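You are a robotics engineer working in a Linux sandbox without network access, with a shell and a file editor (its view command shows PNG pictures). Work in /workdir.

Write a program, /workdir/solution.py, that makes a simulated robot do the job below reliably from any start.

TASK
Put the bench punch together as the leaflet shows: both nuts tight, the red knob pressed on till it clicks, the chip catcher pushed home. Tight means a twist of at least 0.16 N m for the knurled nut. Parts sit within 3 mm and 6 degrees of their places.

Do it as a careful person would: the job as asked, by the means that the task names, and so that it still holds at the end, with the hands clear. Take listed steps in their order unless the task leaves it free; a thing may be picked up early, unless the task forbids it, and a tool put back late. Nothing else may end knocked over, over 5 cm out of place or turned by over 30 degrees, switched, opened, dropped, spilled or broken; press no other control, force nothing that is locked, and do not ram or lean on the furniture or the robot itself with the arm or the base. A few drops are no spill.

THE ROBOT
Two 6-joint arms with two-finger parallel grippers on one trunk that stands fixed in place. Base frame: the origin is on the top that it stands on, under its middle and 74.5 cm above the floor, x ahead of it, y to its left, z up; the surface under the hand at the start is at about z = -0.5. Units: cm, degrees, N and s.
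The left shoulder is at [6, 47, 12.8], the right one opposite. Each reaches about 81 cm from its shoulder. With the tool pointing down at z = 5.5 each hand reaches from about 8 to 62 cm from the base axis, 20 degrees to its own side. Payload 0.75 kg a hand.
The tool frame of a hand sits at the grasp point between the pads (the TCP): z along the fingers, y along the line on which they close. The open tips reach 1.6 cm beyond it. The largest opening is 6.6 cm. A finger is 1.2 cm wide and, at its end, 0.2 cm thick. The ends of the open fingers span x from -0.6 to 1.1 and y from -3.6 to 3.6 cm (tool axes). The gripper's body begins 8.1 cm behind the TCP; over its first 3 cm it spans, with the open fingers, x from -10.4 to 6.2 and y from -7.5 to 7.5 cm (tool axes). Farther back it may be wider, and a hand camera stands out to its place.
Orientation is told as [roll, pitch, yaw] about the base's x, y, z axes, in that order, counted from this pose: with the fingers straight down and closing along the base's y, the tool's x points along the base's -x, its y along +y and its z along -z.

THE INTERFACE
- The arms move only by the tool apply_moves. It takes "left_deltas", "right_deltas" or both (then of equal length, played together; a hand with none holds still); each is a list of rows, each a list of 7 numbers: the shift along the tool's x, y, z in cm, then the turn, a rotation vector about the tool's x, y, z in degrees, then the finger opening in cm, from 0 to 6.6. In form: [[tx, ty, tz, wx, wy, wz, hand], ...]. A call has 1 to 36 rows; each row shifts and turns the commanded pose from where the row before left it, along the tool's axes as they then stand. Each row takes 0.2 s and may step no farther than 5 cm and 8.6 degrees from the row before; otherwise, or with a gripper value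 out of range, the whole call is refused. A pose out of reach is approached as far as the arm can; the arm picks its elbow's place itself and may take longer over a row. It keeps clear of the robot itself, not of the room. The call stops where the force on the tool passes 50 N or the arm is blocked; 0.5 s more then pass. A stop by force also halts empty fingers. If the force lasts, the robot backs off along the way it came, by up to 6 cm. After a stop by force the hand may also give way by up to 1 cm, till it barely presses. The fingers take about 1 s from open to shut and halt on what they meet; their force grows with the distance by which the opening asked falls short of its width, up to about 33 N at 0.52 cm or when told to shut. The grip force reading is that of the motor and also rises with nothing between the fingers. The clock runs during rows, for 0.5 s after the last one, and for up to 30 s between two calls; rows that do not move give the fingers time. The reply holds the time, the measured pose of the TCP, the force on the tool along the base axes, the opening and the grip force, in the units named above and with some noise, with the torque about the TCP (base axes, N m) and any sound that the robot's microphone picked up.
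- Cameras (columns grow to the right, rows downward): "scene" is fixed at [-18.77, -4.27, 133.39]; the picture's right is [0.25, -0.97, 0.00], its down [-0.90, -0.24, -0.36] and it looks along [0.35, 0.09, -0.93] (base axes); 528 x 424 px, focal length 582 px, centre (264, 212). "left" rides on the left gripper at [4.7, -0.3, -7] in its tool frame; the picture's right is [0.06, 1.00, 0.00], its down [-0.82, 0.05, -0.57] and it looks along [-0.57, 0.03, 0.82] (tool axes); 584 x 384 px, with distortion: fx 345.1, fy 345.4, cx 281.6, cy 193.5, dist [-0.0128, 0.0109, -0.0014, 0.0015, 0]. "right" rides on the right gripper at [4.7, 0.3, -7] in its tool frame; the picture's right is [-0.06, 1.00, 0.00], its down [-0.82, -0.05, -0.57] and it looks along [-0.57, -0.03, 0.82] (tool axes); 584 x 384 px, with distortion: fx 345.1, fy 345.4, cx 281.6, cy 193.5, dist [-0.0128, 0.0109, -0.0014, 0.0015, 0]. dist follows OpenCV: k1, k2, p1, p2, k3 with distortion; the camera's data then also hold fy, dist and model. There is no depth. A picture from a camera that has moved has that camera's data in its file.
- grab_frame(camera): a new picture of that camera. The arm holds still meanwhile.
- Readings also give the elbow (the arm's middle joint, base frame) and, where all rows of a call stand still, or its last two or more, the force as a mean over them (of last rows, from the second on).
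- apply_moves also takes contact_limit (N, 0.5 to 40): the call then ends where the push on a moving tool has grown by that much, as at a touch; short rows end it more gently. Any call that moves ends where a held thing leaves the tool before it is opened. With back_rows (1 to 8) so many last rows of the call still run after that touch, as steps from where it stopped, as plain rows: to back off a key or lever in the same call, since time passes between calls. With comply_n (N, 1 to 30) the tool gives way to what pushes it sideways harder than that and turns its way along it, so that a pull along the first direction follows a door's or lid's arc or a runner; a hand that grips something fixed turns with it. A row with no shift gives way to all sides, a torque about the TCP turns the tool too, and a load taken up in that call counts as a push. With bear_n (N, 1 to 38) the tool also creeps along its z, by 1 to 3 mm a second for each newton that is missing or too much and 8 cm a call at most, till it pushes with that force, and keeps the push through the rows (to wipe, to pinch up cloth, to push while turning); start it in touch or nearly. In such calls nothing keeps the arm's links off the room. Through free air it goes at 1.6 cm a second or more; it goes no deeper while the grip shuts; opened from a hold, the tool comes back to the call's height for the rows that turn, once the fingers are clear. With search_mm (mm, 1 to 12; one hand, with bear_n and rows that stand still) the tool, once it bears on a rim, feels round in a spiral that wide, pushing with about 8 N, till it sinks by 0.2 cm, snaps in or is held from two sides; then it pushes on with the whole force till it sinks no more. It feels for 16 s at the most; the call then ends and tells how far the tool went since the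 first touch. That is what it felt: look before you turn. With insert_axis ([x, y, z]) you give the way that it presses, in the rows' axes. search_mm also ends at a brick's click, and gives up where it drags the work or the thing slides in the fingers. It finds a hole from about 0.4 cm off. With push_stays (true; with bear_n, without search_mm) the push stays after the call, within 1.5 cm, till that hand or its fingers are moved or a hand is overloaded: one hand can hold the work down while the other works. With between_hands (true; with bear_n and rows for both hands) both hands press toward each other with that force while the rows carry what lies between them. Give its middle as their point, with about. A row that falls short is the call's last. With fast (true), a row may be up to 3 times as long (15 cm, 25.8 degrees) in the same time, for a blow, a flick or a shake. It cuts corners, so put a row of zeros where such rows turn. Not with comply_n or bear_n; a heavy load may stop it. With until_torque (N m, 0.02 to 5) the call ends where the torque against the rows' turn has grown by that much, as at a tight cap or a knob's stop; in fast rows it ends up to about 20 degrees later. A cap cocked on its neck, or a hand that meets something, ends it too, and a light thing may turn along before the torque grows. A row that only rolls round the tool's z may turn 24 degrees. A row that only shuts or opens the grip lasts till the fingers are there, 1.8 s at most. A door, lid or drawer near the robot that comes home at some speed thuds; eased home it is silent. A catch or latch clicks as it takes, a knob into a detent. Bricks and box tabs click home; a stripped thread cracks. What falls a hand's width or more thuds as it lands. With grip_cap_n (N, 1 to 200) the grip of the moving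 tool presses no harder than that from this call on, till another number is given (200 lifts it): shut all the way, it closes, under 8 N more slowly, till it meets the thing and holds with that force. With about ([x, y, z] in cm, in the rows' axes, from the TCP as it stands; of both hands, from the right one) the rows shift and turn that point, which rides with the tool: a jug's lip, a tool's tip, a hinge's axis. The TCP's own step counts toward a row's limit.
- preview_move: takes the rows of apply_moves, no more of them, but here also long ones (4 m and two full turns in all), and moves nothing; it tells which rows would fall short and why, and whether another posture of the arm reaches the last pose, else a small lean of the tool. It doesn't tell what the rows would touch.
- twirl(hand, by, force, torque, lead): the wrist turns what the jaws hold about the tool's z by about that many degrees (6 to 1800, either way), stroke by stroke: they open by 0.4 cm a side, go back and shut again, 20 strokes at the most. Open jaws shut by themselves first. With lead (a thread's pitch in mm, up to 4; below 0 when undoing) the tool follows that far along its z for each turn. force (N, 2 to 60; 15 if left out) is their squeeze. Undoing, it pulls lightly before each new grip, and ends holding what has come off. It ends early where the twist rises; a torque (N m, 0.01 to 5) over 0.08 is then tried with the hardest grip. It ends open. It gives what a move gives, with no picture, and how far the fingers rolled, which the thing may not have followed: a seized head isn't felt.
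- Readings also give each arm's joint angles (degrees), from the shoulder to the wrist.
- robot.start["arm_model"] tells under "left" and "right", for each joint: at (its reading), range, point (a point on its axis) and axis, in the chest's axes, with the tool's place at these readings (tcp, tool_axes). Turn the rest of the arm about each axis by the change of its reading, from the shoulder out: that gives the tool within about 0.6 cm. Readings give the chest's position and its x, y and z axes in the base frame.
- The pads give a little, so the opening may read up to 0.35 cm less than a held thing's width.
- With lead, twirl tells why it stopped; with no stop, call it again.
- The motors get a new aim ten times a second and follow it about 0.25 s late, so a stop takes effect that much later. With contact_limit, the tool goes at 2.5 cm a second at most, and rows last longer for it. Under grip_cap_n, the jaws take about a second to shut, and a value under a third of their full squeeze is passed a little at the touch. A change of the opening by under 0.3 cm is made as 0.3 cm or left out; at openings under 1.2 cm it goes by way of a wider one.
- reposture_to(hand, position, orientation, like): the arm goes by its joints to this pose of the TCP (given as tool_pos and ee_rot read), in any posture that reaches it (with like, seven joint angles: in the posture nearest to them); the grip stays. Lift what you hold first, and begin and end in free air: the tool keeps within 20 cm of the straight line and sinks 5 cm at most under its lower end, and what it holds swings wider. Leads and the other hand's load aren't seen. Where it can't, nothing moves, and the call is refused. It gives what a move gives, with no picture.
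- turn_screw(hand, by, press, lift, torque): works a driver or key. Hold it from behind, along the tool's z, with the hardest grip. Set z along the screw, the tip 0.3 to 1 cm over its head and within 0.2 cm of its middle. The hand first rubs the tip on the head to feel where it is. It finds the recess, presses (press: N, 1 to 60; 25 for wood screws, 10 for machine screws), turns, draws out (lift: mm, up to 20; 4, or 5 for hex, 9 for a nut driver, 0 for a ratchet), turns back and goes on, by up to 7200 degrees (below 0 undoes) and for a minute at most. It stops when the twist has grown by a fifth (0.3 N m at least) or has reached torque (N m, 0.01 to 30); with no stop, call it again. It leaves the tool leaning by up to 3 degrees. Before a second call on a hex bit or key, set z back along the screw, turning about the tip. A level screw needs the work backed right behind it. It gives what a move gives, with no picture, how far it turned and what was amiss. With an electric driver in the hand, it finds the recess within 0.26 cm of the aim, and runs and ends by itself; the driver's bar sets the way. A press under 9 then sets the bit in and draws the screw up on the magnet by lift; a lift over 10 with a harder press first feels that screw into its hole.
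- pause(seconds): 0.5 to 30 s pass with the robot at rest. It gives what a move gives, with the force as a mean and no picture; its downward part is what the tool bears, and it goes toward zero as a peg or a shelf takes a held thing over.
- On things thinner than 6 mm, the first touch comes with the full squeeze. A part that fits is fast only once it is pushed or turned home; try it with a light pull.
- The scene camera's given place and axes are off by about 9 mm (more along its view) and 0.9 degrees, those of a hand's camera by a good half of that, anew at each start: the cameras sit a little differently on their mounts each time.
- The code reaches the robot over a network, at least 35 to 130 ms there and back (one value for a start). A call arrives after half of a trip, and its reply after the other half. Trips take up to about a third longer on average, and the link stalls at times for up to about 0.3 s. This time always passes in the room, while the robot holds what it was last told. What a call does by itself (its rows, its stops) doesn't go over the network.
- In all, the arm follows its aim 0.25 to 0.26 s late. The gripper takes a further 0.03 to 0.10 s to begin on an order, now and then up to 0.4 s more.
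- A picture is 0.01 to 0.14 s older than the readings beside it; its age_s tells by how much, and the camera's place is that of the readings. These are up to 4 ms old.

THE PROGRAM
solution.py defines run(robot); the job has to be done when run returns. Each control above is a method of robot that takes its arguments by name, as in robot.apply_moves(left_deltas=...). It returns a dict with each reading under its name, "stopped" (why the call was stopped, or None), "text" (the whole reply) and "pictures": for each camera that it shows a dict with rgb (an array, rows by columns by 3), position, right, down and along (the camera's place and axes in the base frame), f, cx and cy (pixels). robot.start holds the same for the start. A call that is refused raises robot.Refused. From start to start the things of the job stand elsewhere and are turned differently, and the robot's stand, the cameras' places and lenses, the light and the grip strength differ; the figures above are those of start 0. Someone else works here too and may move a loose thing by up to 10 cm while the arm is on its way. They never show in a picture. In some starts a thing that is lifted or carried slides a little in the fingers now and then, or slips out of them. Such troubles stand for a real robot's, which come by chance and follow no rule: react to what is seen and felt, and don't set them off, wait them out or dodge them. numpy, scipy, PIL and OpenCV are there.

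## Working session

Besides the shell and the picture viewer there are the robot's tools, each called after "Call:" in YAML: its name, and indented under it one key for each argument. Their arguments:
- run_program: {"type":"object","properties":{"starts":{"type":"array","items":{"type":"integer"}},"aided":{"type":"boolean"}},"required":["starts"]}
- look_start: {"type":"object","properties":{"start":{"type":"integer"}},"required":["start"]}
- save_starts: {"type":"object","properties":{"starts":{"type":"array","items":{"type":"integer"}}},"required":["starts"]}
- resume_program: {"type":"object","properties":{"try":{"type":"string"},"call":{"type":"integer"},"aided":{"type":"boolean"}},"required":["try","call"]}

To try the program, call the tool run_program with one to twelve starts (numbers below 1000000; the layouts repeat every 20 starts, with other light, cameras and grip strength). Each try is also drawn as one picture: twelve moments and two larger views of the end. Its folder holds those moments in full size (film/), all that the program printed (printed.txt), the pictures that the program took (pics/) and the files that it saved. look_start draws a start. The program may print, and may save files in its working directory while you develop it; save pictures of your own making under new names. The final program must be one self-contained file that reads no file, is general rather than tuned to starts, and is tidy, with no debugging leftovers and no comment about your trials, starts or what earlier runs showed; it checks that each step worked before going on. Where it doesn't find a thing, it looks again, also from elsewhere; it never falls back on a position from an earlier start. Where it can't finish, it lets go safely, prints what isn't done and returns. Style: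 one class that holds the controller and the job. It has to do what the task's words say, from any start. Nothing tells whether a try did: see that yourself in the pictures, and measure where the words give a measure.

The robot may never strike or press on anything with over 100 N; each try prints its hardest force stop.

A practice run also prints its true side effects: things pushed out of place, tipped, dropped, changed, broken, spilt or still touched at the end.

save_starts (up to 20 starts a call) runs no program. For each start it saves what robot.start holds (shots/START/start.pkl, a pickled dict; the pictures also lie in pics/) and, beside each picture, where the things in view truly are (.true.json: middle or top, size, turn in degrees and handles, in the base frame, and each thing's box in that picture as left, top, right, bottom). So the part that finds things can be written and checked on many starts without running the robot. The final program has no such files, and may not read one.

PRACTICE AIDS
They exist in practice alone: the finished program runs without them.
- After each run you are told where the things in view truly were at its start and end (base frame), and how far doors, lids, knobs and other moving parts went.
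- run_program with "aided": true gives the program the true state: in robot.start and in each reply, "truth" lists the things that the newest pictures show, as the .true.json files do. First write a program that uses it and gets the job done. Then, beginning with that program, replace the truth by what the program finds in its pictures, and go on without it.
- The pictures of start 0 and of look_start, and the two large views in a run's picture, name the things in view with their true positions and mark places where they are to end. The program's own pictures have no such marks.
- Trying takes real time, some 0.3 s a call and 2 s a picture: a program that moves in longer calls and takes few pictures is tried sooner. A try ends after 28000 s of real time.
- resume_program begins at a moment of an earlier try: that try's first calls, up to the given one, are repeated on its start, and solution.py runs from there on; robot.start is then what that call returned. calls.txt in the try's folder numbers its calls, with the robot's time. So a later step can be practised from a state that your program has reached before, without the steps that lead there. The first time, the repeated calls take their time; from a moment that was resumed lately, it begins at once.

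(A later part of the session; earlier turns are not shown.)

Call:
run_program:
  starts: [120,121,122,123,124,125,126,127,129,130,131,138]
  aided: true

```text
start 120: the program ran to its end; ended at 1655 s after 795 calls; force stops 0; side effects: none; picture: runs/052_start120/film.png
truly, at the start (base frame, cm): bench punch base middle [31.2, 5.2, 5.4], turned 178.0 degrees; chip catcher middle [26.9, 46.1, 1.2], turned -37.0 degrees; guide block middle [45.5, 35.6, 2.2], turned -88.0 degrees; press bar middle [37.9, 35.2, 2.3], turned -88.0 degrees; die bush middle [22.0, -19.5, 1.1], turned -13.0 degrees; punch spring middle [41.4, -25.4, 1.5], turned -176.0 degrees; cutter pin middle [24.7, -24.1, 2.6], turned -132.0 degrees; die bush middle [35.0, -19.0, 1.2], turned 79.0 degrees; punch spring middle [43.8, -9.1, 0.7], turned 133.0 degrees; cutter pin middle [40.6, -20.7, 2.6], turned 80.0 degrees; knurled nut middle [22.7, -9.1, 0.2], turned -113.0 degrees; knurled nut middle [32.0, -11.2, 0.6], turned 58.0 degrees; palm knob middle [26.6, 29.7, 1.6], turned 29.0 degrees; punch parts board middle [35.2, -20.6, 1.3], turned -92.0 degrees; punch bar board middle [35.7, 35.1, 0.4], turned -88.0 degrees; punch leaflet middle [62.3, 17.1, 12.7], turned -92.0 degrees
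truly, at the end (base frame, cm): bench punch base middle [31.0, 6.1, 5.4], turned -179.0 degrees; chip catcher middle [30.9, 8.3, 1.1], turned -179.0 degrees; guide block middle [30.9, 6.1, 5.0], turned 1.0 degrees; press bar middle [31.0, 6.1, 10.0], turned 1.0 degrees; die bush middle [26.9, 5.9, 2.9], turned 3.0 degrees; punch spring middle [35.0, 6.2, 6.7], turned -145.0 degrees; cutter pin middle [26.9, 6.1, 6.6], turned -101.0 degrees; die bush middle [35.0, 6.2, 2.9], turned -173.0 degrees; punch spring middle [26.9, 6.0, 6.7], turned 148.0 degrees; cutter pin middle [35.0, 6.3, 6.6], turned 111.0 degrees; knurled nut middle [41.1, 6.3, 10.9], turned -94.0 degrees; knurled nut middle [20.8, 5.8, 10.9], turned 82.0 degrees; palm knob middle [31.0, 6.1, 11.5], turned 16.0 degrees; punch bar board middle [35.7, 35.1, 0.4], turned -88.0 degrees; punch parts board middle [35.2, -20.6, 1.3], turned -92.0 degrees
The bench punch is together.

start 121: the program ran to its end; ended at 1766 s after 865 calls; force stops 0; side effects: none; picture: runs/052_start121/film.png
truly, at the start (base frame, cm): bench punch base middle [26.3, 1.4, 5.0], turned -33.0 degrees; chip catcher middle [22.2, 42.1, 0.7], turned -142.0 degrees; guide block middle [46.1, 35.6, 1.2], turned -82.0 degrees; press bar middle [36.8, 33.5, 1.9], turned -93.0 degrees; die bush middle [26.0, -12.3, 0.0], turned -5.0 degrees; punch spring middle [30.5, -17.1, 1.0], turned 34.0 degrees; cutter pin middle [39.1, -15.9, 2.2], turned 150.0 degrees; die bush middle [39.0, -24.7, 0.7], turned -88.0 degrees; punch spring middle [14.4, -14.5, -0.2], turned -95.0 degrees; cutter pin middle [28.9, -30.1, 2.2], turned -131.0 degrees; knurled nut middle [17.6, -20.0, 0.5], turned 89.0 degrees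; knurled nut middle [21.1, -29.9, 0.5], turned -54.0 degrees; palm knob middle [27.6, 24.2, 1.2], turned -58.0 degrees; punch bar board middle [32.4, 29.5, -0.1], turned -95.0 degrees; punch parts board middle [29.3, -22.9, 0.8], turned -95.0 degrees; punch leaflet middle [57.5, -0.3, 12.3], turned -92.0 degrees
truly, at the end (base frame, cm): bench punch base middle [26.3, 1.3, 5.0], turned -34.0 degrees; chip catcher middle [25.0, -0.5, 0.6], turned -34.0 degrees; guide block middle [26.2, 1.4, 4.5], turned -34.0 degrees; press bar middle [26.3, 1.4, 9.6], turned -34.0 degrees; die bush middle [23.0, 3.6, 2.5], turned -26.0 degrees; punch spring middle [22.9, 3.7, 6.2], turned 56.0 degrees; cutter pin middle [23.0, 3.7, 6.2], turned 162.0 degrees; die bush middle [29.7, -0.8, 2.5], turned -101.0 degrees; punch spring middle [29.6, -0.8, 6.2], turned 131.0 degrees; cutter pin middle [29.6, -0.7, 6.2], turned -90.0 degrees; knurled nut middle [17.8, 7.0, 10.5], turned -170.0 degrees; knurled nut middle [34.7, -4.4, 10.5], turned -38.0 degrees; palm knob middle [26.3, 1.4, 11.1], turned -77.0 degrees; punch bar board middle [32.4, 29.5, -0.1], turned -95.0 degrees; punch parts board middle [29.3, -22.9, 0.8], turned -95.0 degrees
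The bench punch is together.

start 122: the program ran to its end; ended at 1844 s after 1149 calls; force stops 0; side effects: none; picture: runs/052_start122/film.png
truly, at the start (base frame, cm): bench punch base middle [28.4, 2.4, 5.8], turned -77.0 degrees; chip catcher middle [25.2, 33.8, 1.5], turned 97.0 degrees; guide block middle [43.2, 41.3, 2.3], turned -89.0 degrees; press bar middle [32.6, 34.7, 2.3], turned -83.0 degrees; die bush middle [41.1, -15.3, 1.5], turned 71.0 degrees; punch spring middle [21.2, -14.4, 1.8], turned -4.0 degrees; cutter pin middle [20.6, -17.6, 3.0], turned 96.0 degrees; die bush middle [36.6, -10.9, 0.8], turned -3.0 degrees; punch spring middle [24.5, -25.6, 1.8], turned -54.0 degrees; cutter pin middle [38.0, -22.8, 3.0], turned 158.0 degrees; knurled nut middle [26.9, -12.9, 1.1], turned 77.0 degrees; knurled nut middle [17.8, -28.9, 0.9], turned -32.0 degrees; palm knob middle [25.8, 24.4, 2.0], turned 176.0 degrees; punch bar board middle [34.1, 31.5, 0.7], turned -83.0 degrees; punch parts board middle [32.5, -22.5, 1.6], turned -94.0 degrees; punch leaflet middle [60.3, 1.2, 13.1], turned -91.0 degrees
truly, at the end (base frame, cm): bench punch base middle [28.4, 2.5, 5.8], turned -77.0 degrees; chip catcher middle [26.0, 1.9, 1.4], turned -75.0 degrees; guide block middle [28.4, 2.5, 5.3], turned 104.0 degrees; press bar middle [28.3, 2.5, 10.4], turned -77.0 degrees; punch spring middle [27.5, 6.4, 7.0], turned -3.0 degrees; punch spring middle [29.3, -1.4, 7.0], turned -41.0 degrees; knurled nut middle [26.0, 12.4, 11.3], turned 99.0 degrees; knurled nut middle [30.8, -7.5, 11.3], turned -143.0 degrees; palm knob middle [28.3, 2.5, 11.9], turned 160.0 degrees; punch bar board middle [34.2, 31.5, 0.7], turned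 -83.0 degrees; punch parts board middle [32.5, -22.5, 1.6], turned -93.0 degrees
The bench punch is together.

start 123: the program ran to its end; ended at 1921 s after 1031 calls; force stops 0; side effects: none; picture: runs/052_start123/film.png
truly, at the start (base frame, cm): bench punch base middle [30.8, -0.8, 5.1], turned -15.0 degrees; chip catcher middle [26.0, 31.4, 0.8], turned 39.0 degrees; guide block middle [48.6, 29.2, 0.7], turned -124.0 degrees; press bar middle [36.1, 24.5, 2.0], turned -92.0 degrees; die bush middle [24.0, -35.7, 0.8], turned 128.0 degrees; punch spring middle [37.5, -20.4, 1.1], turned -145.0 degrees; cutter pin middle [41.4, -34.4, 2.3], turned 114.0 degrees; die bush middle [32.7, -23.1, 0.8], turned -25.0 degrees; punch spring middle [36.3, -29.0, 1.1], turned 148.0 degrees; cutter pin middle [23.5, -20.7, 2.3], turned 88.0 degrees; knurled nut middle [20.0, -26.2, 0.6], turned 142.0 degrees; knurled nut middle [18.0, -34.8, 0.3], turned 52.0 degrees; palm knob middle [22.6, 14.3, 1.3], turned -18.0 degrees; punch parts board middle [32.3, -28.4, 0.9], turned -91.0 degrees; punch bar board middle [33.9, 24.6, 0.0], turned -92.0 degrees; punch leaflet middle [57.9, -4.5, 12.4], turned -91.0 degrees
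truly, at the end (base frame, cm): bench punch base middle [30.5, -1.9, 5.1], turned -20.0 degrees; chip catcher middle [29.7, -4.0, 0.7], turned -20.0 degrees; guide block middle [30.5, -1.8, 4.6], turned -20.0 degrees; press bar middle [30.5, -1.8, 9.6], turned -20.0 degrees; die bush middle [34.3, -3.1, 2.6], turned 175.0 degrees; punch spring middle [26.7, -0.5, 6.3], turned -123.0 degrees; cutter pin middle [34.3, -3.2, 6.2], turned 155.0 degrees; die bush middle [26.8, -0.4, 2.6], turned 3.0 degrees; punch spring middle [34.2, -3.1, 6.3], turned 173.0 degrees; knurled nut middle [20.9, 1.6, 10.6], turned 146.0 degrees; knurled nut middle [40.1, -5.4, 10.6], turned 144.0 degrees; palm knob middle [30.5, -1.8, 11.2], turned -22.0 degrees; punch parts board middle [32.3, -28.4, 0.9], turned -91.0 degrees; punch bar board middle [33.9, 24.6, 0.0], turned -92.0 degrees
The bench punch is together.

start 124: the program ran to its end; ended at 1717 s after 852 calls; force stops 0; side effects: none; picture: runs/052_start124/film.png
truly, at the start (base frame, cm): bench punch base middle [26.2, -4.3, 5.6], turned 159.0 degrees; chip catcher middle [19.9, 27.2, 1.3], turned -78.0 degrees; guide block middle [46.1, 26.7, 1.9], turned -122.0 degrees; press bar middle [33.8, 18.7, 2.5], turned -92.0 degrees; die bush middle [18.0, -24.4, 1.3], turned 108.0 degrees; punch spring middle [23.1, -34.9, 1.6], turned -49.0 degrees; cutter pin middle [35.6, -24.5, 2.8], turned 120.0 degrees; die bush middle [31.0, -40.3, 1.3], turned 169.0 degrees; punch spring middle [36.2, -32.7, 1.6], turned 0.0 degrees; cutter pin middle [27.8, -33.3, 2.8], turned -122.0 degrees; knurled nut middle [21.7, -39.6, 1.1], turned -86.0 degrees; knurled nut middle [28.2, -23.0, 0.6], turned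 152.0 degrees; palm knob middle [23.1, 13.6, 1.8], turned -137.0 degrees; punch bar board middle [31.6, 18.8, 0.5], turned -92.0 degrees; punch leaflet middle [55.8, -9.2, 12.9], turned -92.0 degrees; punch parts board middle [29.8, -32.6, 1.4], turned -92.0 degrees
truly, at the end (base frame, cm): bench punch base middle [26.1, -4.4, 5.6], turned 160.0 degrees; chip catcher middle [26.9, -2.3, 1.2], turned 160.0 degrees; guide block middle [26.2, -4.4, 5.1], turned 160.0 degrees; press bar middle [26.1, -4.5, 10.2], turned -20.0 degrees; die bush middle [29.9, -5.8, 3.1], turned 130.0 degrees; punch spring middle [22.4, -3.0, 6.8], turned -7.0 degrees; punch spring middle [29.9, -5.7, 6.8], turned -19.0 degrees; cutter pin middle [22.4, -3.1, 6.8], turned -83.0 degrees; knurled nut middle [16.5, -0.9, 11.1], turned -20.0 degrees; knurled nut middle [35.7, -8.0, 11.1], turned -58.0 degrees; palm knob middle [26.1, -4.5, 11.7], turned -128.0 degrees; punch parts board middle [29.8, -32.6, 1.4], turned -92.0 degrees; punch bar board middle [31.6, 18.8, 0.5], turned -92.0 degrees
The bench punch is together.

start 125: the program ran to its end; ended at 1709 s after 780 calls; force stops 0; side effects: none; picture: runs/052_start125/film.png
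truly, at the start (base frame, cm): bench punch base middle [23.1, -2.7, 5.7], turned -176.0 degrees; chip catcher middle [20.6, 33.3, 1.5], turned 6.0 degrees; guide block middle [40.3, 21.2, 2.5], turned -99.0 degrees; press bar middle [32.8, 22.4, 2.6], turned -99.0 degrees; die bush middle [12.1, -20.0, 0.8], turned -91.0 degrees; punch spring middle [25.9, -35.6, 1.8], turned -62.0 degrees; cutter pin middle [23.3, -22.4, 2.9], turned 121.0 degrees; die bush middle [29.8, -22.4, 1.4], turned 117.0 degrees; punch spring middle [17.8, -26.4, 1.8], turned -116.0 degrees; cutter pin middle [36.5, -32.7, 2.9], turned -95.0 degrees; knurled nut middle [18.9, -31.1, 1.3], turned -35.0 degrees; knurled nut middle [36.1, -19.5, 0.6], turned 107.0 degrees; palm knob middle [18.8, 14.9, 1.9], turned -29.0 degrees; punch bar board middle [30.7, 22.7, 0.7], turned -99.0 degrees; punch parts board middle [27.3, -28.4, 1.6], turned -95.0 degrees; punch leaflet middle [54.7, -7.2, 13.0], turned -94.0 degrees
truly, at the end (base frame, cm): bench punch base middle [22.9, -3.8, 5.7], turned -174.0 degrees; chip catcher middle [22.6, -1.5, 1.3], turned -174.0 degrees; guide block middle [22.9, -3.8, 5.3], turned -174.0 degrees; press bar middle [22.8, -3.9, 10.3], turned 6.0 degrees; knurled nut middle [12.7, -4.9, 11.2], turned 4.0 degrees; knurled nut middle [33.0, -2.7, 11.2], turned -93.0 degrees; palm knob middle [22.8, -3.9, 11.8], turned -39.0 degrees; punch parts board middle [27.3, -28.4, 1.6], turned -95.0 degrees; punch bar board middle [30.7, 22.7, 0.7], turned -99.0 degrees
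The bench punch is together.

start 126: the program ran to its end; ended at 1803 s after 828 calls; force stops 0; side effects: none; picture: runs/052_start126/film.png
truly, at the start (base frame, cm): bench punch base middle [33.1, -3.2, 5.6], turned -32.0 degrees; chip catcher middle [24.8, 35.5, 1.3], turned -84.0 degrees; guide block middle [45.1, 28.2, 2.3], turned 91.0 degrees; press bar middle [36.4, 22.6, 2.5], turned -91.0 degrees; die bush middle [40.9, -29.5, 1.3], turned 3.0 degrees; punch spring middle [30.5, -28.3, 1.7], turned -172.0 degrees; cutter pin middle [22.5, -23.6, 2.8], turned 139.0 degrees; die bush middle [32.1, -35.6, 1.3], turned -64.0 degrees; punch spring middle [38.2, -36.0, 1.7], turned 44.0 degrees; cutter pin middle [32.3, -22.7, 2.8], turned -150.0 degrees; knurled nut middle [27.1, -22.7, 1.2], turned -34.0 degrees; knurled nut middle [20.8, -33.9, 0.7], turned -175.0 degrees; palm knob middle [24.6, 23.0, 1.8], turned 128.0 degrees; punch bar board middle [34.2, 22.6, 0.6], turned -91.0 degrees; punch parts board middle [35.2, -29.2, 1.5], turned -91.0 degrees; punch leaflet middle [60.2, -12.0, 12.9], turned -91.0 degrees
truly, at the end (base frame, cm): bench punch base middle [32.7, -3.8, 5.6], turned -31.0 degrees; chip catcher middle [31.6, -5.7, 1.2], turned -31.0 degrees; guide block middle [32.8, -3.8, 5.2], turned -31.0 degrees; press bar middle [32.7, -3.7, 10.2], turned -31.0 degrees; punch spring middle [29.4, -1.7, 6.9], turned -140.0 degrees; knurled nut middle [24.0, 1.5, 11.1], turned -12.0 degrees; knurled nut middle [41.5, -9.0, 11.1], turned -132.0 degrees; palm knob middle [32.7, -3.7, 11.7], turned 128.0 degrees; punch parts board middle [35.2, -29.2, 1.5], turned -91.0 degrees; punch bar board middle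 [34.2, 22.6, 0.6], turned -91.0 degrees
The bench punch is together.

start 127: the program ran to its end; ended at 1734 s after 827 calls; force stops 0; side effects: none; picture: runs/052_start127/film.png
truly, at the start (base frame, cm): bench punch base middle [29.4, 2.9, 5.3], turned -177.0 degrees; chip catcher middle [20.5, 38.1, 1.1], turned -122.0 degrees; guide block middle [41.4, 30.7, 2.1], turned -89.0 degrees; press bar middle [33.8, 30.6, 2.2], turned -89.0 degrees; die bush middle [23.8, -26.4, 1.0], turned 137.0 degrees; punch spring middle [21.1, -18.5, 1.4], turned -30.0 degrees; cutter pin middle [36.1, -19.6, 2.5], turned 167.0 degrees; die bush middle [34.9, -24.9, 1.0], turned 172.0 degrees; punch spring middle [36.9, -28.7, 1.4], turned 153.0 degrees; cutter pin middle [42.5, -26.5, 2.5], turned 79.0 degrees; knurled nut middle [25.3, -14.6, 0.9], turned -120.0 degrees; knurled nut middle [36.7, -14.1, 0.9], turned 77.0 degrees; palm knob middle [21.9, 20.5, 1.5], turned 65.0 degrees; punch parts board middle [34.5, -21.7, 1.2], turned -88.0 degrees; punch bar board middle [31.6, 30.6, 0.3], turned -89.0 degrees; punch leaflet middle [58.9, 9.8, 12.6], turned -85.0 degrees
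truly, at the end (base frame, cm): bench punch base middle [29.2, 3.4, 5.3], turned -171.0 degrees; chip catcher middle [28.8, 5.6, 1.0], turned -171.0 degrees; guide block middle [29.2, 3.4, 4.9], turned 9.0 degrees; press bar middle [29.2, 3.3, 9.9], turned 9.0 degrees; die bush middle [25.1, 2.7, 2.8], turned -169.0 degrees; punch spring middle [33.2, 3.9, 6.6], turned -21.0 degrees; cutter pin middle [33.2, 4.0, 6.5], turned -168.0 degrees; die bush middle [33.1, 3.9, 2.8], turned -104.0 degrees; punch spring middle [25.3, 2.8, 6.6], turned 179.0 degrees; cutter pin middle [25.3, 2.8, 6.5], turned 178.0 degrees; knurled nut middle [39.2, 4.9, 10.8], turned -130.0 degrees; knurled nut middle [19.1, 1.8, 10.8], turned 99.0 degrees; palm knob middle [29.2, 3.3, 11.4], turned 58.0 degrees; punch bar board middle [31.6, 30.6, 0.3], turned -89.0 degrees; punch parts board middle [34.5, -21.7, 1.2], turned -88.0 degrees
The bench punch is together.

start 129: the program ran to its end; ended at 2846 s after 1665 calls; force stops 0; side effects: none; picture: runs/052_start129/film.png
truly, at the start (base frame, cm): bench punch base middle [33.1, -1.0, 5.0], turned -180.0 degrees; chip catcher middle [23.9, 27.3, 0.8], turned 91.0 degrees; guide block middle [42.0, 26.5, 1.8], turned -87.0 degrees; press bar middle [34.4, 26.2, 1.9], turned -87.0 degrees; die bush middle [25.0, -34.7, 0.7], turned -153.0 degrees; punch spring middle [31.1, -16.0, -0.1], turned -179.0 degrees; cutter pin middle [29.5, -22.7, 2.2], turned -9.0 degrees; die bush middle [35.0, -19.3, 0.7], turned 87.0 degrees; punch spring middle [38.0, -26.2, 1.1], turned 137.0 degrees; cutter pin middle [40.4, -8.3, -0.3], turned -17.0 degrees; knurled nut middle [19.9, -21.8, 0.1], turned -26.0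 degrees; knurled nut middle [21.6, -28.0, 0.6], turned 82.0 degrees; palm knob middle [21.4, 13.9, 1.2], turned -8.0 degrees; punch bar board middle [32.2, 26.1, 0.0], turned -87.0 degrees; punch parts board middle [34.5, -26.3, 0.9], turned -87.0 degrees; punch leaflet middle [59.2, -2.5, 12.3], turned -86.0 degrees
truly, at the end (base frame, cm): bench punch base middle [32.0, -3.7, 5.0], turned 159.0 degrees; chip catcher middle [9.1, 14.1, 0.0], turned 1.0 degrees; guide block middle [32.0, -3.7, 4.6], turned 159.0 degrees; press bar middle [13.2, -5.7, 0.1], turned -90.0 degrees; punch spring middle [21.3, -11.6, -0.1], turned -33.0 degrees; cutter pin middle [29.5, -22.7, 2.2], turned -9.0 degrees; die bush middle [35.7, -5.1, 2.5], turned 110.0 degrees; punch spring middle [28.2, -2.2, 6.3], turned 175.0 degrees; cutter pin middle [21.3, -11.7, -0.3], turned 147.0 degrees; knurled nut middle [19.9, -21.8, 0.1], turned -26.0 degrees; knurled nut middle [21.6, -28.0, 0.6], turned 82.0 degrees; palm knob middle [10.9, 26.1, 0.4], turned -24.0 degrees; punch parts board middle [34.5, -26.3, 0.9], turned -87.0 degrees; punch bar board middle [32.2, 26.1, 0.0], turned -87.0 degrees
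Stopped, as no spring was found. Not fitted: spring, pin, pin, bar, nut, nut, knob, catcher.

start 130: the program ran to its end; ended at 1891 s after 872 calls; force stops 0; side effects: none; picture: runs/052_start130/film.png
truly, at the start (base frame, cm): bench punch base middle [31.6, -4.4, 5.7], turned -15.0 degrees; chip catcher middle [21.1, 31.7, 1.4], turned -85.0 degrees; guide block middle [48.1, 31.4, 1.3], turned 64.0 degrees; press bar middle [36.2, 24.7, 2.6], turned -88.0 degrees; die bush middle [29.2, -17.0, 0.7], turned -172.0 degrees; punch spring middle [43.8, -19.9, 1.7], turned -142.0 degrees; cutter pin middle [23.8, -23.9, 2.9], turned 132.0 degrees; die bush middle [38.1, -29.0, 1.4], turned 14.0 degrees; punch spring middle [20.2, -29.8, 0.5], turned -88.0 degrees; cutter pin middle [45.3, -35.1, 2.9], turned 152.0 degrees; knurled nut middle [21.6, -35.1, 0.8], turned -46.0 degrees; knurled nut middle [26.7, -31.6, 1.2], turned -88.0 degrees; palm knob middle [24.2, 14.7, 1.9], turned 3.0 degrees; punch parts board middle [35.6, -27.8, 1.5], turned -88.0 degrees; punch bar board middle [34.0, 24.6, 0.6], turned -88.0 degrees; punch leaflet middle [61.1, -4.1, 13.0], turned -89.0 degrees
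truly, at the end (base frame, cm): bench punch base middle [31.6, -4.4, 5.7], turned -15.0 degrees; chip catcher middle [31.1, -6.6, 1.3], turned -15.0 degrees; guide block middle [31.6, -4.3, 5.2], turned 165.0 degrees; press bar middle [31.6, -4.3, 10.3], turned -15.0 degrees; die bush middle [27.8, -3.3, 3.2], turned 112.0 degrees; punch spring middle [35.5, -5.3, 6.9], turned -128.0 degrees; cutter pin middle [27.7, -3.2, 6.9], turned 147.0 degrees; die bush middle [35.5, -5.3, 3.2], turned 29.0 degrees; punch spring middle [27.8, -3.3, 6.9], turned 58.0 degrees; cutter pin middle [35.5, -5.3, 6.9], turned -164.0 degrees; knurled nut middle [41.5, -7.0, 11.2], turned 100.0 degrees; knurled nut middle [21.8, -1.8, 11.2], turned -41.0 degrees; palm knob middle [31.6, -4.3, 11.8], turned 4.0 degrees; punch parts board middle [35.6, -27.8, 1.5], turned -88.0 degrees; punch bar board middle [34.0, 24.6, 0.6], turned -88.0 degrees
The bench punch is together.

start 131: the program ran to its end; ended at 1233 s after 1124 calls; force stops 1, the hardest at 51 N; side effects: none; picture: runs/052_start131/film.png
truly, at the start (base frame, cm): bench punch base middle [25.1, 3.7, 5.0], turned -178.0 degrees; chip catcher middle [15.3, 30.4, 0.7], turned 13.0 degrees; guide block middle [34.0, 23.5, 1.7], turned -92.0 degrees; press bar middle [26.4, 23.7, 1.9], turned -92.0 degrees; die bush middle [16.3, -20.4, 0.7], turned -171.0 degrees; punch spring middle [25.8, -24.3, 1.0], turned -133.0 degrees; cutter pin middle [34.0, -27.1, 2.2], turned 101.0 degrees; die bush middle [16.6, -35.7, 0.7], turned 3.0 degrees; punch spring middle [10.0, -33.6, -0.2], turned 91.0 degrees; cutter pin middle [33.4, -22.3, 2.2], turned 162.0 degrees; knurled nut middle [11.0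, -27.3, 0.0], turned -109.0 degrees; knurled nut middle [27.2, -19.8, 0.5], turned -21.0 degrees; palm knob middle [20.0, 19.7, 1.2], turned 144.0 degrees; punch parts board middle [25.5, -27.9, 0.8], turned -89.0 degrees; punch leaflet middle [51.1, -5.1, 12.3], turned -89.0 degrees; punch bar board middle [24.2, 23.8, -0.1], turned -92.0 degrees
truly, at the end (base frame, cm): bench punch base middle [25.1, 3.8, 5.0], turned -177.0 degrees; chip catcher middle [15.3, 30.4, 0.7], turned 13.0 degrees; guide block middle [25.2, 3.8, 4.5], turned 3.0 degrees; press bar middle [26.4, 23.7, 1.9], turned -92.0 degrees; punch spring middle [29.2, 4.0, 6.2], turned -77.0 degrees; punch spring middle [11.3, -36.1, -0.2], turned -95.0 degrees; cutter pin middle [35.8, -21.5, 0.5], turned 122.0 degrees; knurled nut middle [8.7, 8.1, -0.3], turned -106.0 degrees; knurled nut middle [28.7, -22.5, 0.5], turned -20.0 degrees; palm knob middle [20.0, 19.7, 1.2], turned 144.0 degrees; punch parts board middle [25.9, -27.8, 0.8], turned -88.0 degrees; punch bar board middle [24.2, 23.8, -0.1], turned -92.0 degrees
Stopped, as the fingers missed the spring. Not fitted: spring, pin, pin, bar, nut, nut, knob, catcher.

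start 138: the program ran to its end; ended at 3533 s after 9388 calls; force stops 0; side effects: none; picture: runs/052_start138/film.png
truly, at the start (base frame, cm): bench punch base middle [28.0, -8.3, 5.1], turned -20.0 degrees; chip catcher middle [26.6, 34.3, 0.8], turned 6.0 degrees; guide block middle [44.3, 15.9, 1.7], turned 94.0 degrees; press bar middle [36.9, 23.7, 1.9], turned -93.0 degrees; die bush middle [40.6, -18.0, -0.1], turned 177.0 degrees; punch spring middle [23.6, -36.9, 1.1], turned -43.0 degrees; cutter pin middle [27.8, -21.8, 2.2], turned 78.0 degrees; die bush middle [35.1, -21.7, 0.7], turned 172.0 degrees; punch spring middle [27.3, -37.2, 1.1], turned -97.0 degrees; cutter pin middle [30.4, -30.0, 0.5], turned 42.0 degrees; knurled nut middle [23.2, -25.6, 0.6], turned -95.0 degrees; knurled nut middle [19.2, -31.5, 0.6], turned -61.0 degrees; palm knob middle [26.0, 25.1, 1.2], turned 68.0 degrees; punch parts board middle [31.8, -29.9, 0.9], turned -95.0 degrees; punch bar board middle [34.7, 23.8, 0.0], turned -93.0 degrees; punch leaflet middle [60.0, -8.4, 12.3], turned -93.0 degrees
truly, at the end (base frame, cm): bench punch base middle [28.7, -7.4, 5.1], turned -15.0 degrees; chip catcher middle [26.6, 34.3, 0.8], turned 6.0 degrees; guide block middle [28.6, -7.3, 4.6], turned 165.0 degrees; press bar middle [11.2, -1.9, 0.1], turned -91.0 degrees; punch spring middle [32.5, -8.3, 6.3], turned -13.0 degrees; cutter pin middle [24.8, -6.3, 6.2], turned 92.0 degrees; punch spring middle [24.7, -6.2, 6.3], turned -67.0 degrees; cutter pin middle [30.4, -30.0, 0.5], turned 42.0 degrees; knurled nut middle [13.7, 21.9, -0.2], turned -107.0 degrees; knurled nut middle [13.5, 14.0, -0.2], turned -16.0 degrees; palm knob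 middle [25.9, 25.1, 1.2], turned 68.0 degrees; punch parts board middle [31.8, -29.9, 0.9], turned -95.0 degrees; punch bar board middle [34.7, 23.8, 0.0], turned -93.0 degrees
Stopped, as no clear way for the right arm. Not fitted: pin, bar, nut, nut, knob, catcher.
```

```bash
cd /workdir && cp tmp/final_049.py solution.py && cp -r src tmp/src_052 && cat dev/lg.sh; top(){ awk '{s=substr($0,17,2); if (s!="  ") print}' runs/$1/log.txt | cut -c1-${2:-150}; }; top 052_start129 | sed -n '/DONE 2 guide/,$p' | grep -v " spot " | head -70
```

```text
#!/bin/bash
# lg.sh glob exclude-regex tail
for r in /workdir/runs/$1; do echo == ${r##*/}; grep -v -E "sneak|spot|calibrated|flat|leaflet|None stops so far|^ +(File|~|\^|self|raise|return)|${2:-XXX}" $r/log.txt | cut -c1-${4:-160} | tail -${3:-30}; done
 191   415   70 DONE 2 guide
 197   433   71 inspect spring 2 spring 0.77 16.85 tilt 85.71 [31.12 -17.58 0.36] [0.37 0.17 0.35]
 200   439   73 plan spring 6.16 r38:5.7 r50:1.7 [35.93 -5.86]
 203   451   73 TROUBLE 3 the spring is no longer where it was seen
 210   466   75 inspect spring 2 spring 0.66 11.53 tilt 88.90 [30.71 -15.14 -0.13] [-0.41 2.44 -0.49]
 279   472   83 plan spring 6.74 r1:1.6 r0:1.6 r40:3.1 r49:1.8 [13.00 -21.57]
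 300   520   84 inspect spring 3 spring 0.60 13.55 tilt 86.62 [13.41 -20.91 -0.06] [0.36 2.33 -0.06]
 303   526   86 plan spring 3.00 r36:2.5 r50:1.7 [35.93 -5.87]
 336   605   88 confirm spring 0.66 9.88 0.20 [-0.14 -0.03 -0.13 -0.57 -0.54 -0.00] TRUE [-4.09 0.04 7.20]t180 y-64 base [0.29 0.41 0.06]
 336   605   88 DONE 3 spring
 340   616   89 inspect spring 2 spring 0.78 16.96 tilt 0.48 [37.52 -26.67 -0.19] [-0.01 0.05 -0.07]
 341   620   91 plan spring 0.40 r0:1.5 r0:0.1 [28.10 -2.36]
 371   676   93 confirm spring 0.69 13.21 0.13 [0.05 -0.12 -0.00 -0.04 -0.06 0.00] TRUE [-4.05 -0.06 7.20]t180 y-64 [4.03 -0.16 7.20]t0 y175 base [0.1
 371   676   93 DONE 4 spring
 389   702   98 inspect pin 4 pin 0.49 7.57 tilt 88.11 [35.55 -11.80 -0.09] [-0.48 0.05 1.21]
 390   708  100 plan pin 4.14 r38:3.7 r50:1.7 [34.55 -5.71]
 435   822  105 confirm pin 0.25 -3.86 0.31 [-0.31 0.12 -0.28 0.87 6.12 -0.04] TRUE [-2.43 -0.09 6.90]t92 y60 base [0.24 0.40 0.06]
 438   832  107 confirm pin 0.21 -7.69 0.51 [0.17 0.30 -0.22 3.94 6.18 0.31] TRUE [-2.43 -0.09 6.90]t92 y60 base [0.20 0.42 0.06]
 438   832  107 TROUBLE 5 the pin does not sit right
 444   842  109 confirm pin 0.14 -7.22 0.16 [-0.01 -0.03 -0.14 -0.93 2.05 -0.00] TRUE [-2.43 -0.09 6.90]t92 y60 base [0.20 0.43 0.06]
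 446   846  111 confirm pin 0.18 -9.54 0.50 [0.26 0.11 0.02 -1.26 5.37 0.05] TRUE [-2.43 -0.08 6.90]t92 y60 base [0.21 0.43 0.06]
 450   852  111 confirm spring 0.29 -3.96 0.20 [-0.11 -0.08 -0.14 -1.08 -0.75 -0.00] TRUE [-2.51 0.11 7.00]t80 y-126 [4.09 -0.04 7.20]t0 y175 base [0.
 452   857  113 confirm spring 0.27 -8.96 0.24 [-0.04 -0.31 -0.01 -3.35 3.11 -0.12] TRUE [-2.51 0.10 7.00]t80 y-126 [4.09 -0.03 7.20]t0 y175 base [0.2
 456   865  114 confirm spring 0.74 15.53 0.07 [0.02 -0.06 -0.01 0.55 -0.12 0.00] TRUE [-2.51 0.10 7.00]t80 y-126 [4.09 -0.02 7.20]t0 y175 base [0.16 
 524   976  123 inspect knob 4 nut 0.50 6.73 tilt 47.32 [61.21 18.58 -0.49] [1.08 2.75 -1.90]
 528   986  129 inspect nut 2 spring 0.69 13.39 tilt 53.78 [61.16 18.18 -0.42] [-0.04 -0.41 0.07]
 537  1003  133 inspect spring 4 spring 0.44 3.46 tilt 57.07 [61.88 18.42 -0.28] [0.72 0.24 0.14]
 652  1202  157 inspect knob 4 spring 0.46 5.12 tilt 65.52 [39.87 19.26 0.38] [1.33 1.64 0.68]
 656  1210  158 inspect spring 2 spring 0.37 -1.26 tilt 62.88 [39.01 17.58 1.47] [-0.87 -1.69 1.10]
 718  1318  172 inspect spring 2 spring 0.69 12.99 tilt 41.01 [64.56 17.13 -1.01] [1.35 -1.21 -0.30]
 723  1332  174 inspect bar 2 bar 0.82 73.67 tilt 1.45 [34.64 25.72 0.67] [0.23 0.03 -0.30]
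 818  1337  177 plan bar 2.79 l1:1.6 l0:2.5 [13.00 -6.33]
 838  1388  178 inspect bar 2 bar 0.81 75.65 tilt 1.60 [13.08 -5.97 -1.05] [0.13 -0.10 -0.15]
 845  1401  181 inspect spring 3 spring 0.64 16.46 tilt 48.46 [65.41 18.45 -0.36] [0.85 1.32 0.65]
 854  1433  187 inspect pin 4 pin 0.56 13.83 tilt 87.33 [36.12 -5.99 5.67] [-0.08 0.21 -0.14]
 855  1442  189 plan pin 2.05 r2:1.7 r0:1.6 [20.29 -13.24]
 874  1480  190 inspect pin 2 pin 0.67 12.33 tilt 82.84 [22.21 -9.92 -0.41] [0.01 -0.02 -0.40]
 879  1492  191 inspect spring 2 spring 0.67 12.20 tilt 49.46 [65.57 18.42 -0.40] [0.17 -0.03 -0.04]
 884  1508  194 inspect catcher 2 catcher 0.61 43.89 tilt 1.68 [23.92 26.91 -0.14] [-0.03 -0.01 -0.01]
 886  1513  195 plan catcher 1.77 l1:1.5 l0:1.5 [9.00 10.09]
 905  1550  196 inspect catcher 2 catcher 0.67 58.28 tilt 0.58 [9.10 13.86 -0.98] [0.02 -0.10 0.03]
 909  1559  198 inspect spring 2 spring 0.67 12.21 tilt 49.13 [65.54 18.38 -0.43] [-0.03 -0.04 -0.03]
 914  1575  201 inspect knob 2 knob 0.61 12.31 tilt 1.59 [21.35 13.63 -0.19] [-0.06 0.09 -0.07]
 915  1581  203 plan knob 1.84 l1:1.5 l0:1.5 [11.09 25.68]
 935  1618  204 inspect knob 2 knob 0.74 19.69 tilt 1.19 [10.94 25.89 -0.98] [-0.00 -0.07 -0.03]
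 943  1631  208 inspect spring 4 spring 0.47 6.58 tilt 55.34 [65.78 18.54 -0.49] [0.23 0.16 -0.06]
 948  1650  211 inspect catcher 2 catcher 0.70 70.51 tilt 0.47 [9.11 13.87 -0.97] [0.01 0.01 0.01]
 951  1657  212 plan catcher 1.81 l0:1.5 l0:1.5 [9.00 10.09]
 970  1691  214 inspect catcher 2 catcher 0.71 73.30 tilt 0.41 [9.16 13.86 -0.93] [0.00 -0.07 0.01]
 978  1704  217 inspect spring 4 nut 0.64 19.51 tilt 136.46 [65.07 17.94 1.17] [-0.71 -0.60 1.67]
1076  1852  232 TROUBLE 3 no spring was found
1082  1872  235 confirm spring 0.10 -11.35 0.41 [-0.29 -0.32 -0.20 -0.35 5.03 0.02] TRUE [7.14 11.22 0.80]t90 y-33 [4.09 -0.03 7.20]t0 y175 base [0.25
1084  1878  236 confirm spring 0.10 -19.30 0.40 [-0.36 -0.09 0.15 2.48 0.45 -0.01] TRUE [7.12 11.24 0.80]t90 y-33 [4.09 -0.02 7.20]t0 y175 base [0.22 
1088  1886  238 confirm spring 0.72 14.40 0.07 [0.02 -0.05 0.01 0.62 -0.36 -0.00] TRUE [7.10 11.24 0.80]t90 y-33 [4.09 -0.02 7.20]t0 y175 base [0.18 0
1201  2079  255 inspect spring 2 spring 0.42 0.36 tilt 96.75 [5.97 17.42 -0.18] [-0.28 0.51 1.63]
1307  2231  271 TROUBLE 3 no spring was found
1313  2251  274 confirm spring 0.12 -11.98 0.44 [-0.36 -0.10 0.15 1.57 -1.96 0.06] TRUE [7.13 11.23 0.80]t90 y-33 [4.09 -0.03 7.20]t0 y175 base [0.24 
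1315  2257  275 confirm spring 0.07 -18.14 0.40 [-0.28 -0.33 -0.16 0.16 5.43 -0.01] TRUE [7.13 11.23 0.80]t90 y-33 [4.09 -0.03 7.20]t0 y175 base [0.24
1319  2264  276 confirm spring 0.75 15.60 0.07 [0.02 -0.06 0.00 0.67 -0.45 0.00] TRUE [7.10 11.25 0.80]t90 y-33 [4.09 -0.02 7.20]t0 y175 base [0.20 0.
1427  2433  293 TROUBLE 3 no spring was found
1433  2454  297 confirm spring 0.11 -10.75 0.60 [-0.45 -0.40 -0.18 1.59 3.39 -0.05] TRUE [7.10 11.25 0.80]t90 y-33 [4.09 -0.02 7.20]t0 y175 base [0.23
1435  2460  299 confirm spring 0.10 -16.27 0.62 [-0.45 -0.45 -0.24 -0.41 4.04 0.03] TRUE [7.12 11.23 0.80]t90 y-33 [4.09 -0.03 7.20]t0 y175 base [0.22
1439  2469  300 confirm spring 0.74 15.33 0.08 [0.02 -0.06 0.03 0.53 -0.35 -0.00] TRUE [7.10 11.25 0.80]t90 y-33 [4.09 -0.02 7.20]t0 y175 base [0.18 0
1544  2632  317 TROUBLE 3 no spring was found
1550  2652  320 confirm spring 0.13 -11.68 0.61 [-0.42 -0.44 0.28 -7.92 -2.86 -0.05] TRUE [7.13 11.23 0.80]t90 y-33 [4.09 -0.03 7.20]t0 y175 base [0.2
1552  2657  322 confirm spring 0.10 -19.27 0.60 [-0.37 -0.51 0.29 -11.32 -4.37 -0.06] TRUE [7.12 11.24 0.80]t90 y-33 [4.09 -0.02 7.20]t0 y175 base [0.
1556  2666  323 confirm spring 0.74 15.56 0.08 [-0.03 -0.06 0.05 0.21 0.86 0.00] TRUE [7.09 11.25 0.80]t90 y-33 [4.09 -0.01 7.20]t0 y175 base [0.23 0.
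1664  2835  341 TROUBLE 3 no spring was found
```

```bash
cd /workdir && top(){ awk '{s=substr($0,17,2); if (s!="  ") print}' runs/$1/log.txt | cut -c1-${2:-150}; }; top 052_start131 | sed -n '/DONE 2 guide/,$p' | grep -v " spot " | head -50; echo ======; top 052_start138 | sed -n '/DONE 5/,$p' | grep -v " spot " | head -44
```

```text
 164   367   67 DONE 2 guide
 169   382   68 inspect spring 2 spring 0.75 13.23 tilt 0.83 [26.09 -24.37 -0.29] [-0.05 0.08 -0.25]
 170   388   70 plan spring 0.51 r9:1.6 r10:0.2 [29.50 3.96]
 201   446   72 confirm spring 0.84 19.79 0.12 [-0.11 -0.05 0.03 -0.08 0.25 -0.00] TRUE [-4.10 -0.01 7.20]t0 y-77 base [-0.32 0.12 -0.01]
 201   446   72 DONE 3 spring
 206   456   73 inspect spring 2 spring 0.83 19.52 tilt 93.53 [9.10 -33.71 -0.02] [-2.43 -0.02 -0.06]
 246   476   77 inspect nut 2 nut 0.93 14.64 tilt 35.20 [11.75 -27.32 -0.46] [-0.02 0.05 -0.03]
 268   482   80 plan nut 2.28 r15:1.7 r20:1.8 [15.35 -13.39]
 287   526   81 inspect nut 2 nut 0.93 17.75 tilt 0.59 [15.11 -13.94 -0.94] [-0.02 -0.00 -0.02]
 293   530   81 inspect spring 2 spring 0.76 16.33 tilt 57.71 [10.45 -32.02 -0.14] [1.35 1.69 -0.11]
 413   536   89 plan spring 6.86 r22:1.8 r9:1.6 r40:3.0 r49:1.8 [11.01 -7.98]
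 423   580   89 TROUBLE 4 the fingers missed the spring
 429   591   91 confirm spring 0.86 20.40 0.05 [-0.04 -0.04 0.04 -0.41 1.32 -0.00] TRUE [-4.10 -0.01 7.20]t0 y-77 base [-0.37 0.13 -0.01]
 440   619   94 inspect spring 4 pin 0.49 5.51 tilt 81.93 [13.76 -33.02 -0.67] [3.30 -1.01 -0.53]
 442   621   94 TROUBLE 4 the right arm was stopped on its way
 448   633   97 confirm spring 0.11 -10.60 0.44 [0.27 0.37 -0.26 4.17 -1.99 -0.11] TRUE [-4.10 -0.01 7.20]t0 y-77 base [-0.39 0.11 -0.01]
 450   638   99 confirm spring 0.09 -18.16 0.33 [0.43 0.13 -0.12 -0.93 -7.85 0.51] TRUE [-4.10 -0.01 7.20]t0 y-77 base [-0.38 0.11 -0.01]
 454   644  100 confirm spring 0.78 16.57 0.11 [-0.11 -0.04 0.04 0.29 1.04 0.00] TRUE [-4.10 -0.01 7.20]t0 y-77 base [-0.33 0.13 -0.01]
 476   668  104 inspect pin 4 spring 0.57 13.73 tilt 63.72 [13.33 -34.02 -0.38] [-0.44 -0.99 0.29]
 483   677  106 inspect spring 3 spring 0.58 11.60 tilt 61.66 [12.79 -35.27 0.35] [-0.53 -1.25 0.73]
 596   712  109 inspect nut 2 nut 0.92 17.52 tilt 0.51 [15.12 -13.94 -0.91] [0.02 -0.01 0.03]
 598   721  111 plan nut 1.82 r0:1.5 r0:1.5 [15.00 -14.00]
 617   756  112 inspect nut 2 nut 0.90 16.89 tilt 0.77 [14.95 -13.94 -0.93] [-0.04 -0.03 0.05]
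 623   762  113 inspect spring 2 spring 0.69 13.09 tilt 56.22 [10.74 -34.42 -0.34] [-2.06 0.85 -0.69]
 723   767  119 plan spring 7.91 r36:3.0 r0:1.4 r40:3.0 r49:1.8 [21.00 -13.57]
 732   806  119 TROUBLE 4 the fingers missed the spring
 738   817  122 confirm spring 0.83 19.35 0.05 [-0.02 -0.03 0.04 -0.18 0.42 0.00] TRUE [-4.10 -0.01 7.20]t0 y-77 base [-0.38 0.10 -0.01]
 744   827  123 inspect spring 2 spring 0.77 16.88 tilt 56.84 [11.48 -34.66 -0.57] [0.65 1.67 -1.51]
 750   844  126 inspect nut 2 nut 0.93 17.81 tilt 0.54 [14.98 -13.93 -0.90] [0.04 0.01 0.03]
 754   850  128 plan nut 1.82 r0:1.5 r0:1.5 [15.00 -14.00]
 773   888  129 inspect nut 2 nut 0.96 18.96 tilt 0.90 [14.91 -14.00 -0.92] [-0.02 -0.03 0.03]
 779   894  129 inspect spring 2 spring 0.74 14.85 tilt 55.65 [11.49 -34.71 -0.70] [0.00 -0.06 -0.14]
 785   910  132 inspect nut 2 nut 0.96 18.77 tilt 0.68 [14.94 -14.00 -0.90] [0.03 0.01 0.02]
 789   916  134 plan nut 1.82 r0:1.5 r0:1.5 [15.00 -14.00]
 808   952  135 inspect nut 2 nut 0.94 18.36 tilt 0.66 [14.99 -14.03 -0.92] [-0.03 -0.02 0.02]
 814   958  136 inspect spring 2 spring 0.80 18.09 tilt 55.62 [11.41 -34.50 -0.41] [-0.07 0.21 0.30]
 939   963  142 plan spring 10.27 r37:5.3 r0:1.5 r40:3.0 r49:1.8 [9.20 -15.88]
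 946  1001  142 TROUBLE 4 the right hand met something
 952  1012  144 confirm spring 0.87 21.13 0.08 [-0.03 -0.05 0.06 -0.65 0.75 0.00] TRUE [-4.10 -0.01 7.20]t0 y-77 base [-0.37 0.11 -0.01]
 958  1021  145 inspect spring 2 spring 0.74 15.42 tilt 57.01 [11.48 -34.65 -0.52] [0.01 -0.22 -0.08]
 965  1038  147 inspect nut 2 nut 0.74 11.32 tilt 1.10 [14.99 -14.05 -0.87] [0.00 -0.02 0.05]
 969  1044  149 plan nut 1.83 r1:1.5 r0:1.5 [9.00 8.00]
 992  1104  153 inspect nut 2 nut 0.91 16.44 tilt 0.63 [9.04 8.05 -0.93] [0.00 -0.03 0.04]
 998  1115  154 inspect spring 2 spring 0.74 15.17 tilt 57.25 [11.51 -34.69 -0.56] [0.03 -0.04 -0.04]
1008  1140  159 inspect nut 4 nut 0.35 -3.43 tilt 87.73 [29.07 -21.28 0.38] [1.52 -1.37 0.56]
1016  1159  162 inspect pin 4 spring 0.53 7.86 tilt 61.34 [35.37 -24.62 0.47] [1.10 2.66 0.68]
1016  1159  162 TROUBLE 4 no way was found to hold the spring
1022  1174  164 confirm spring 0.83 19.49 0.10 [-0.12 -0.04 0.03 -0.31 1.38 0.00] TRUE [-4.10 -0.02 7.20]t0 y-77 base [-0.34 0.09 -0.01]
1028  1183  165 inspect spring 2 spring 0.77 15.55 tilt 55.55 [11.49 -34.63 -0.53] [-0.02 0.06 0.03]
1114  1188  172 plan spring 13.42 r37:8.5 r0:1.4 r40:3.0 r49:1.8 [15.12 -7.80]
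======
 329   784   87 DONE 5 pin
 333   794   87 inspect pin 2 pin 0.76 15.90 tilt 80.75 [29.20 -27.88 0.03] [-0.04 -0.10 -0.02]
 338   810   90 inspect nut 2 nut 0.86 15.49 tilt 0.10 [23.41 -25.34 -0.26] [-0.03 -0.04 0.00]
 339   816   92 plan nut 1.76 r0:1.5 r0:1.5 [13.00 -22.00]
 358   850   93 inspect nut 2 nut 0.81 13.81 tilt 1.60 [12.99 -22.05 -1.08] [-0.05 -0.03 -0.00]
 362   857   93 inspect pin 2 pin 0.74 14.85 tilt 81.49 [29.18 -27.86 0.04] [-0.02 0.02 0.02]
 368   871   96 inspect nut 2 nut 0.87 15.91 tilt 0.68 [19.62 -31.32 -0.24] [-0.01 -0.04 0.03]
 369   876   97 plan nut 1.70 r0:1.5 r0:1.5 [15.00 6.00]
 389   918   98 inspect nut 2 nut 0.91 17.09 tilt 0.65 [15.02 5.96 -1.21] [-0.02 -0.03 -0.00]
 393   929   99 inspect pin 2 pin 0.83 19.05 tilt 81.16 [29.21 -27.85 0.02] [0.03 0.01 -0.02]
 398   945  102 inspect nut 2 nut 0.92 17.63 tilt 0.68 [13.05 -22.03 -1.09] [0.06 0.02 -0.01]
 399   950  103 plan nut 1.75 r0:1.5 r0:1.5 [13.00 -22.00]
 418   983  104 inspect nut 2 nut 0.75 11.85 tilt 2.05 [12.95 -22.04 -1.06] [-0.05 -0.01 0.02]
 422   990  105 inspect pin 2 pin 0.76 15.45 tilt 80.77 [29.20 -27.90 -0.03] [-0.01 -0.05 -0.06]
 427  1006  107 inspect nut 2 nut 0.90 16.81 tilt 0.14 [13.02 -22.02 -1.10] [0.07 0.01 -0.03]
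 428  1011  109 plan nut 1.75 r0:1.5 r0:1.5 [13.00 -22.00]
 447  1045  110 inspect nut 2 nut 0.84 14.79 tilt 1.53 [12.99 -21.98 -1.10] [-0.04 0.00 -0.03]
 451  1052  110 inspect pin 2 pin 0.74 14.75 tilt 81.39 [29.18 -27.86 0.02] [-0.02 0.04 0.06]
 456  1067  113 inspect nut 2 nut 0.90 16.79 tilt 0.09 [13.00 -21.95 -1.09] [0.01 0.03 0.01]
 457  1073  115 plan nut 1.75 r0:1.5 r0:1.5 [13.00 -22.00]
 476  1108  116 inspect nut 2 nut 0.88 16.18 tilt 0.43 [13.02 -21.96 -1.08] [-0.01 0.01 -0.01]
 480  1116  116 inspect pin 2 pin 0.83 18.70 tilt 81.14 [29.18 -27.87 0.01] [0.00 -0.01 -0.01]
 485  1133  119 inspect nut 2 nut 0.92 17.65 tilt 0.64 [13.03 -21.97 -1.08] [0.01 -0.01 -0.00]
 487  1138  121 plan nut 1.76 r2:1.5 r2:1.5 [22.99 5.95]
 506  1183  122 inspect nut 2 nut 0.82 14.18 tilt 1.00 [23.00 5.93 -1.12] [-0.02 -0.06 0.07]
 510  1194  123 inspect pin 2 pin 0.81 17.83 tilt 80.66 [29.23 -27.86 -0.01] [0.04 0.00 -0.03]
 515  1210  125 inspect nut 2 nut 0.91 17.25 tilt 0.07 [22.97 6.01 -1.09] [-0.03 0.08 0.04]
 516  1216  127 plan nut 1.92 l0:1.6 l0:1.6 [13.00 22.00]
 535  1252  128 inspect nut 2 nut 0.80 13.68 tilt 2.16 [13.00 22.07 -0.99] [-0.01 0.03 -0.03]
 540  1266  129 inspect pin 2 pin 0.73 14.37 tilt 82.20 [29.14 -27.91 0.09] [-0.09 -0.04 0.11]
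 546  1286  132 inspect nut 2 nut 0.91 17.34 tilt 1.02 [14.98 6.05 -0.99] [-0.04 0.09 0.22]
 547  1292  134 plan nut 1.90 l2:1.6 l2:1.6 [12.99 14.05]
 567  1331  135 inspect nut 2 nut 0.85 15.23 tilt 1.72 [12.96 14.12 -0.99] [0.01 0.03 0.00]
 572  1345  136 inspect pin 2 pin 0.77 16.14 tilt 80.87 [29.18 -27.87 -0.01] [0.04 0.03 -0.10]
 577  1360  139 inspect bar 2 bar 0.85 91.64 tilt 0.69 [36.13 24.23 0.89] [-0.06 -0.05 0.14]
 748  1364  142 plan bar 2.82 l0:1.6 l0:2.5 [9.16 9.71]
 768  1428  143 inspect bar 2 bar 0.73 61.25 tilt 0.11 [8.98 9.96 -1.05] [-0.06 -0.05 -0.16]
 773  1441  143 inspect pin 2 pin 0.84 19.18 tilt 80.66 [29.20 -27.88 -0.01] [0.02 -0.01 -0.00]
 778  1457  146 inspect bar 2 bar 0.89 94.56 tilt 1.27 [9.08 10.10 -0.87] [0.10 0.15 0.18]
1078  1463  151 plan bar 2.84 l1:1.6 l0:2.5 [9.16 9.71]
1097  1536  152 inspect bar 2 bar 0.72 61.50 tilt 0.05 [8.94 9.89 -1.05] [-0.05 -0.06 -0.17]
1097  1536  152 TROUBLE 6 no way was found to hold the pin
1103  1549  155 confirm spring 0.83 19.34 0.12 [-0.04 0.14 0.03 0.93 1.05 0.00] TRUE [3.90 0.05 7.20]t0 y-13 [-4.17 0.20 7.20]t0 y-67 base [0.19 -0.52
1108  1565  156 inspect pin 2 pin 0.81 17.79 tilt 80.98 [29.18 -27.88 0.01] [-0.02 0.00 0.02]
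```

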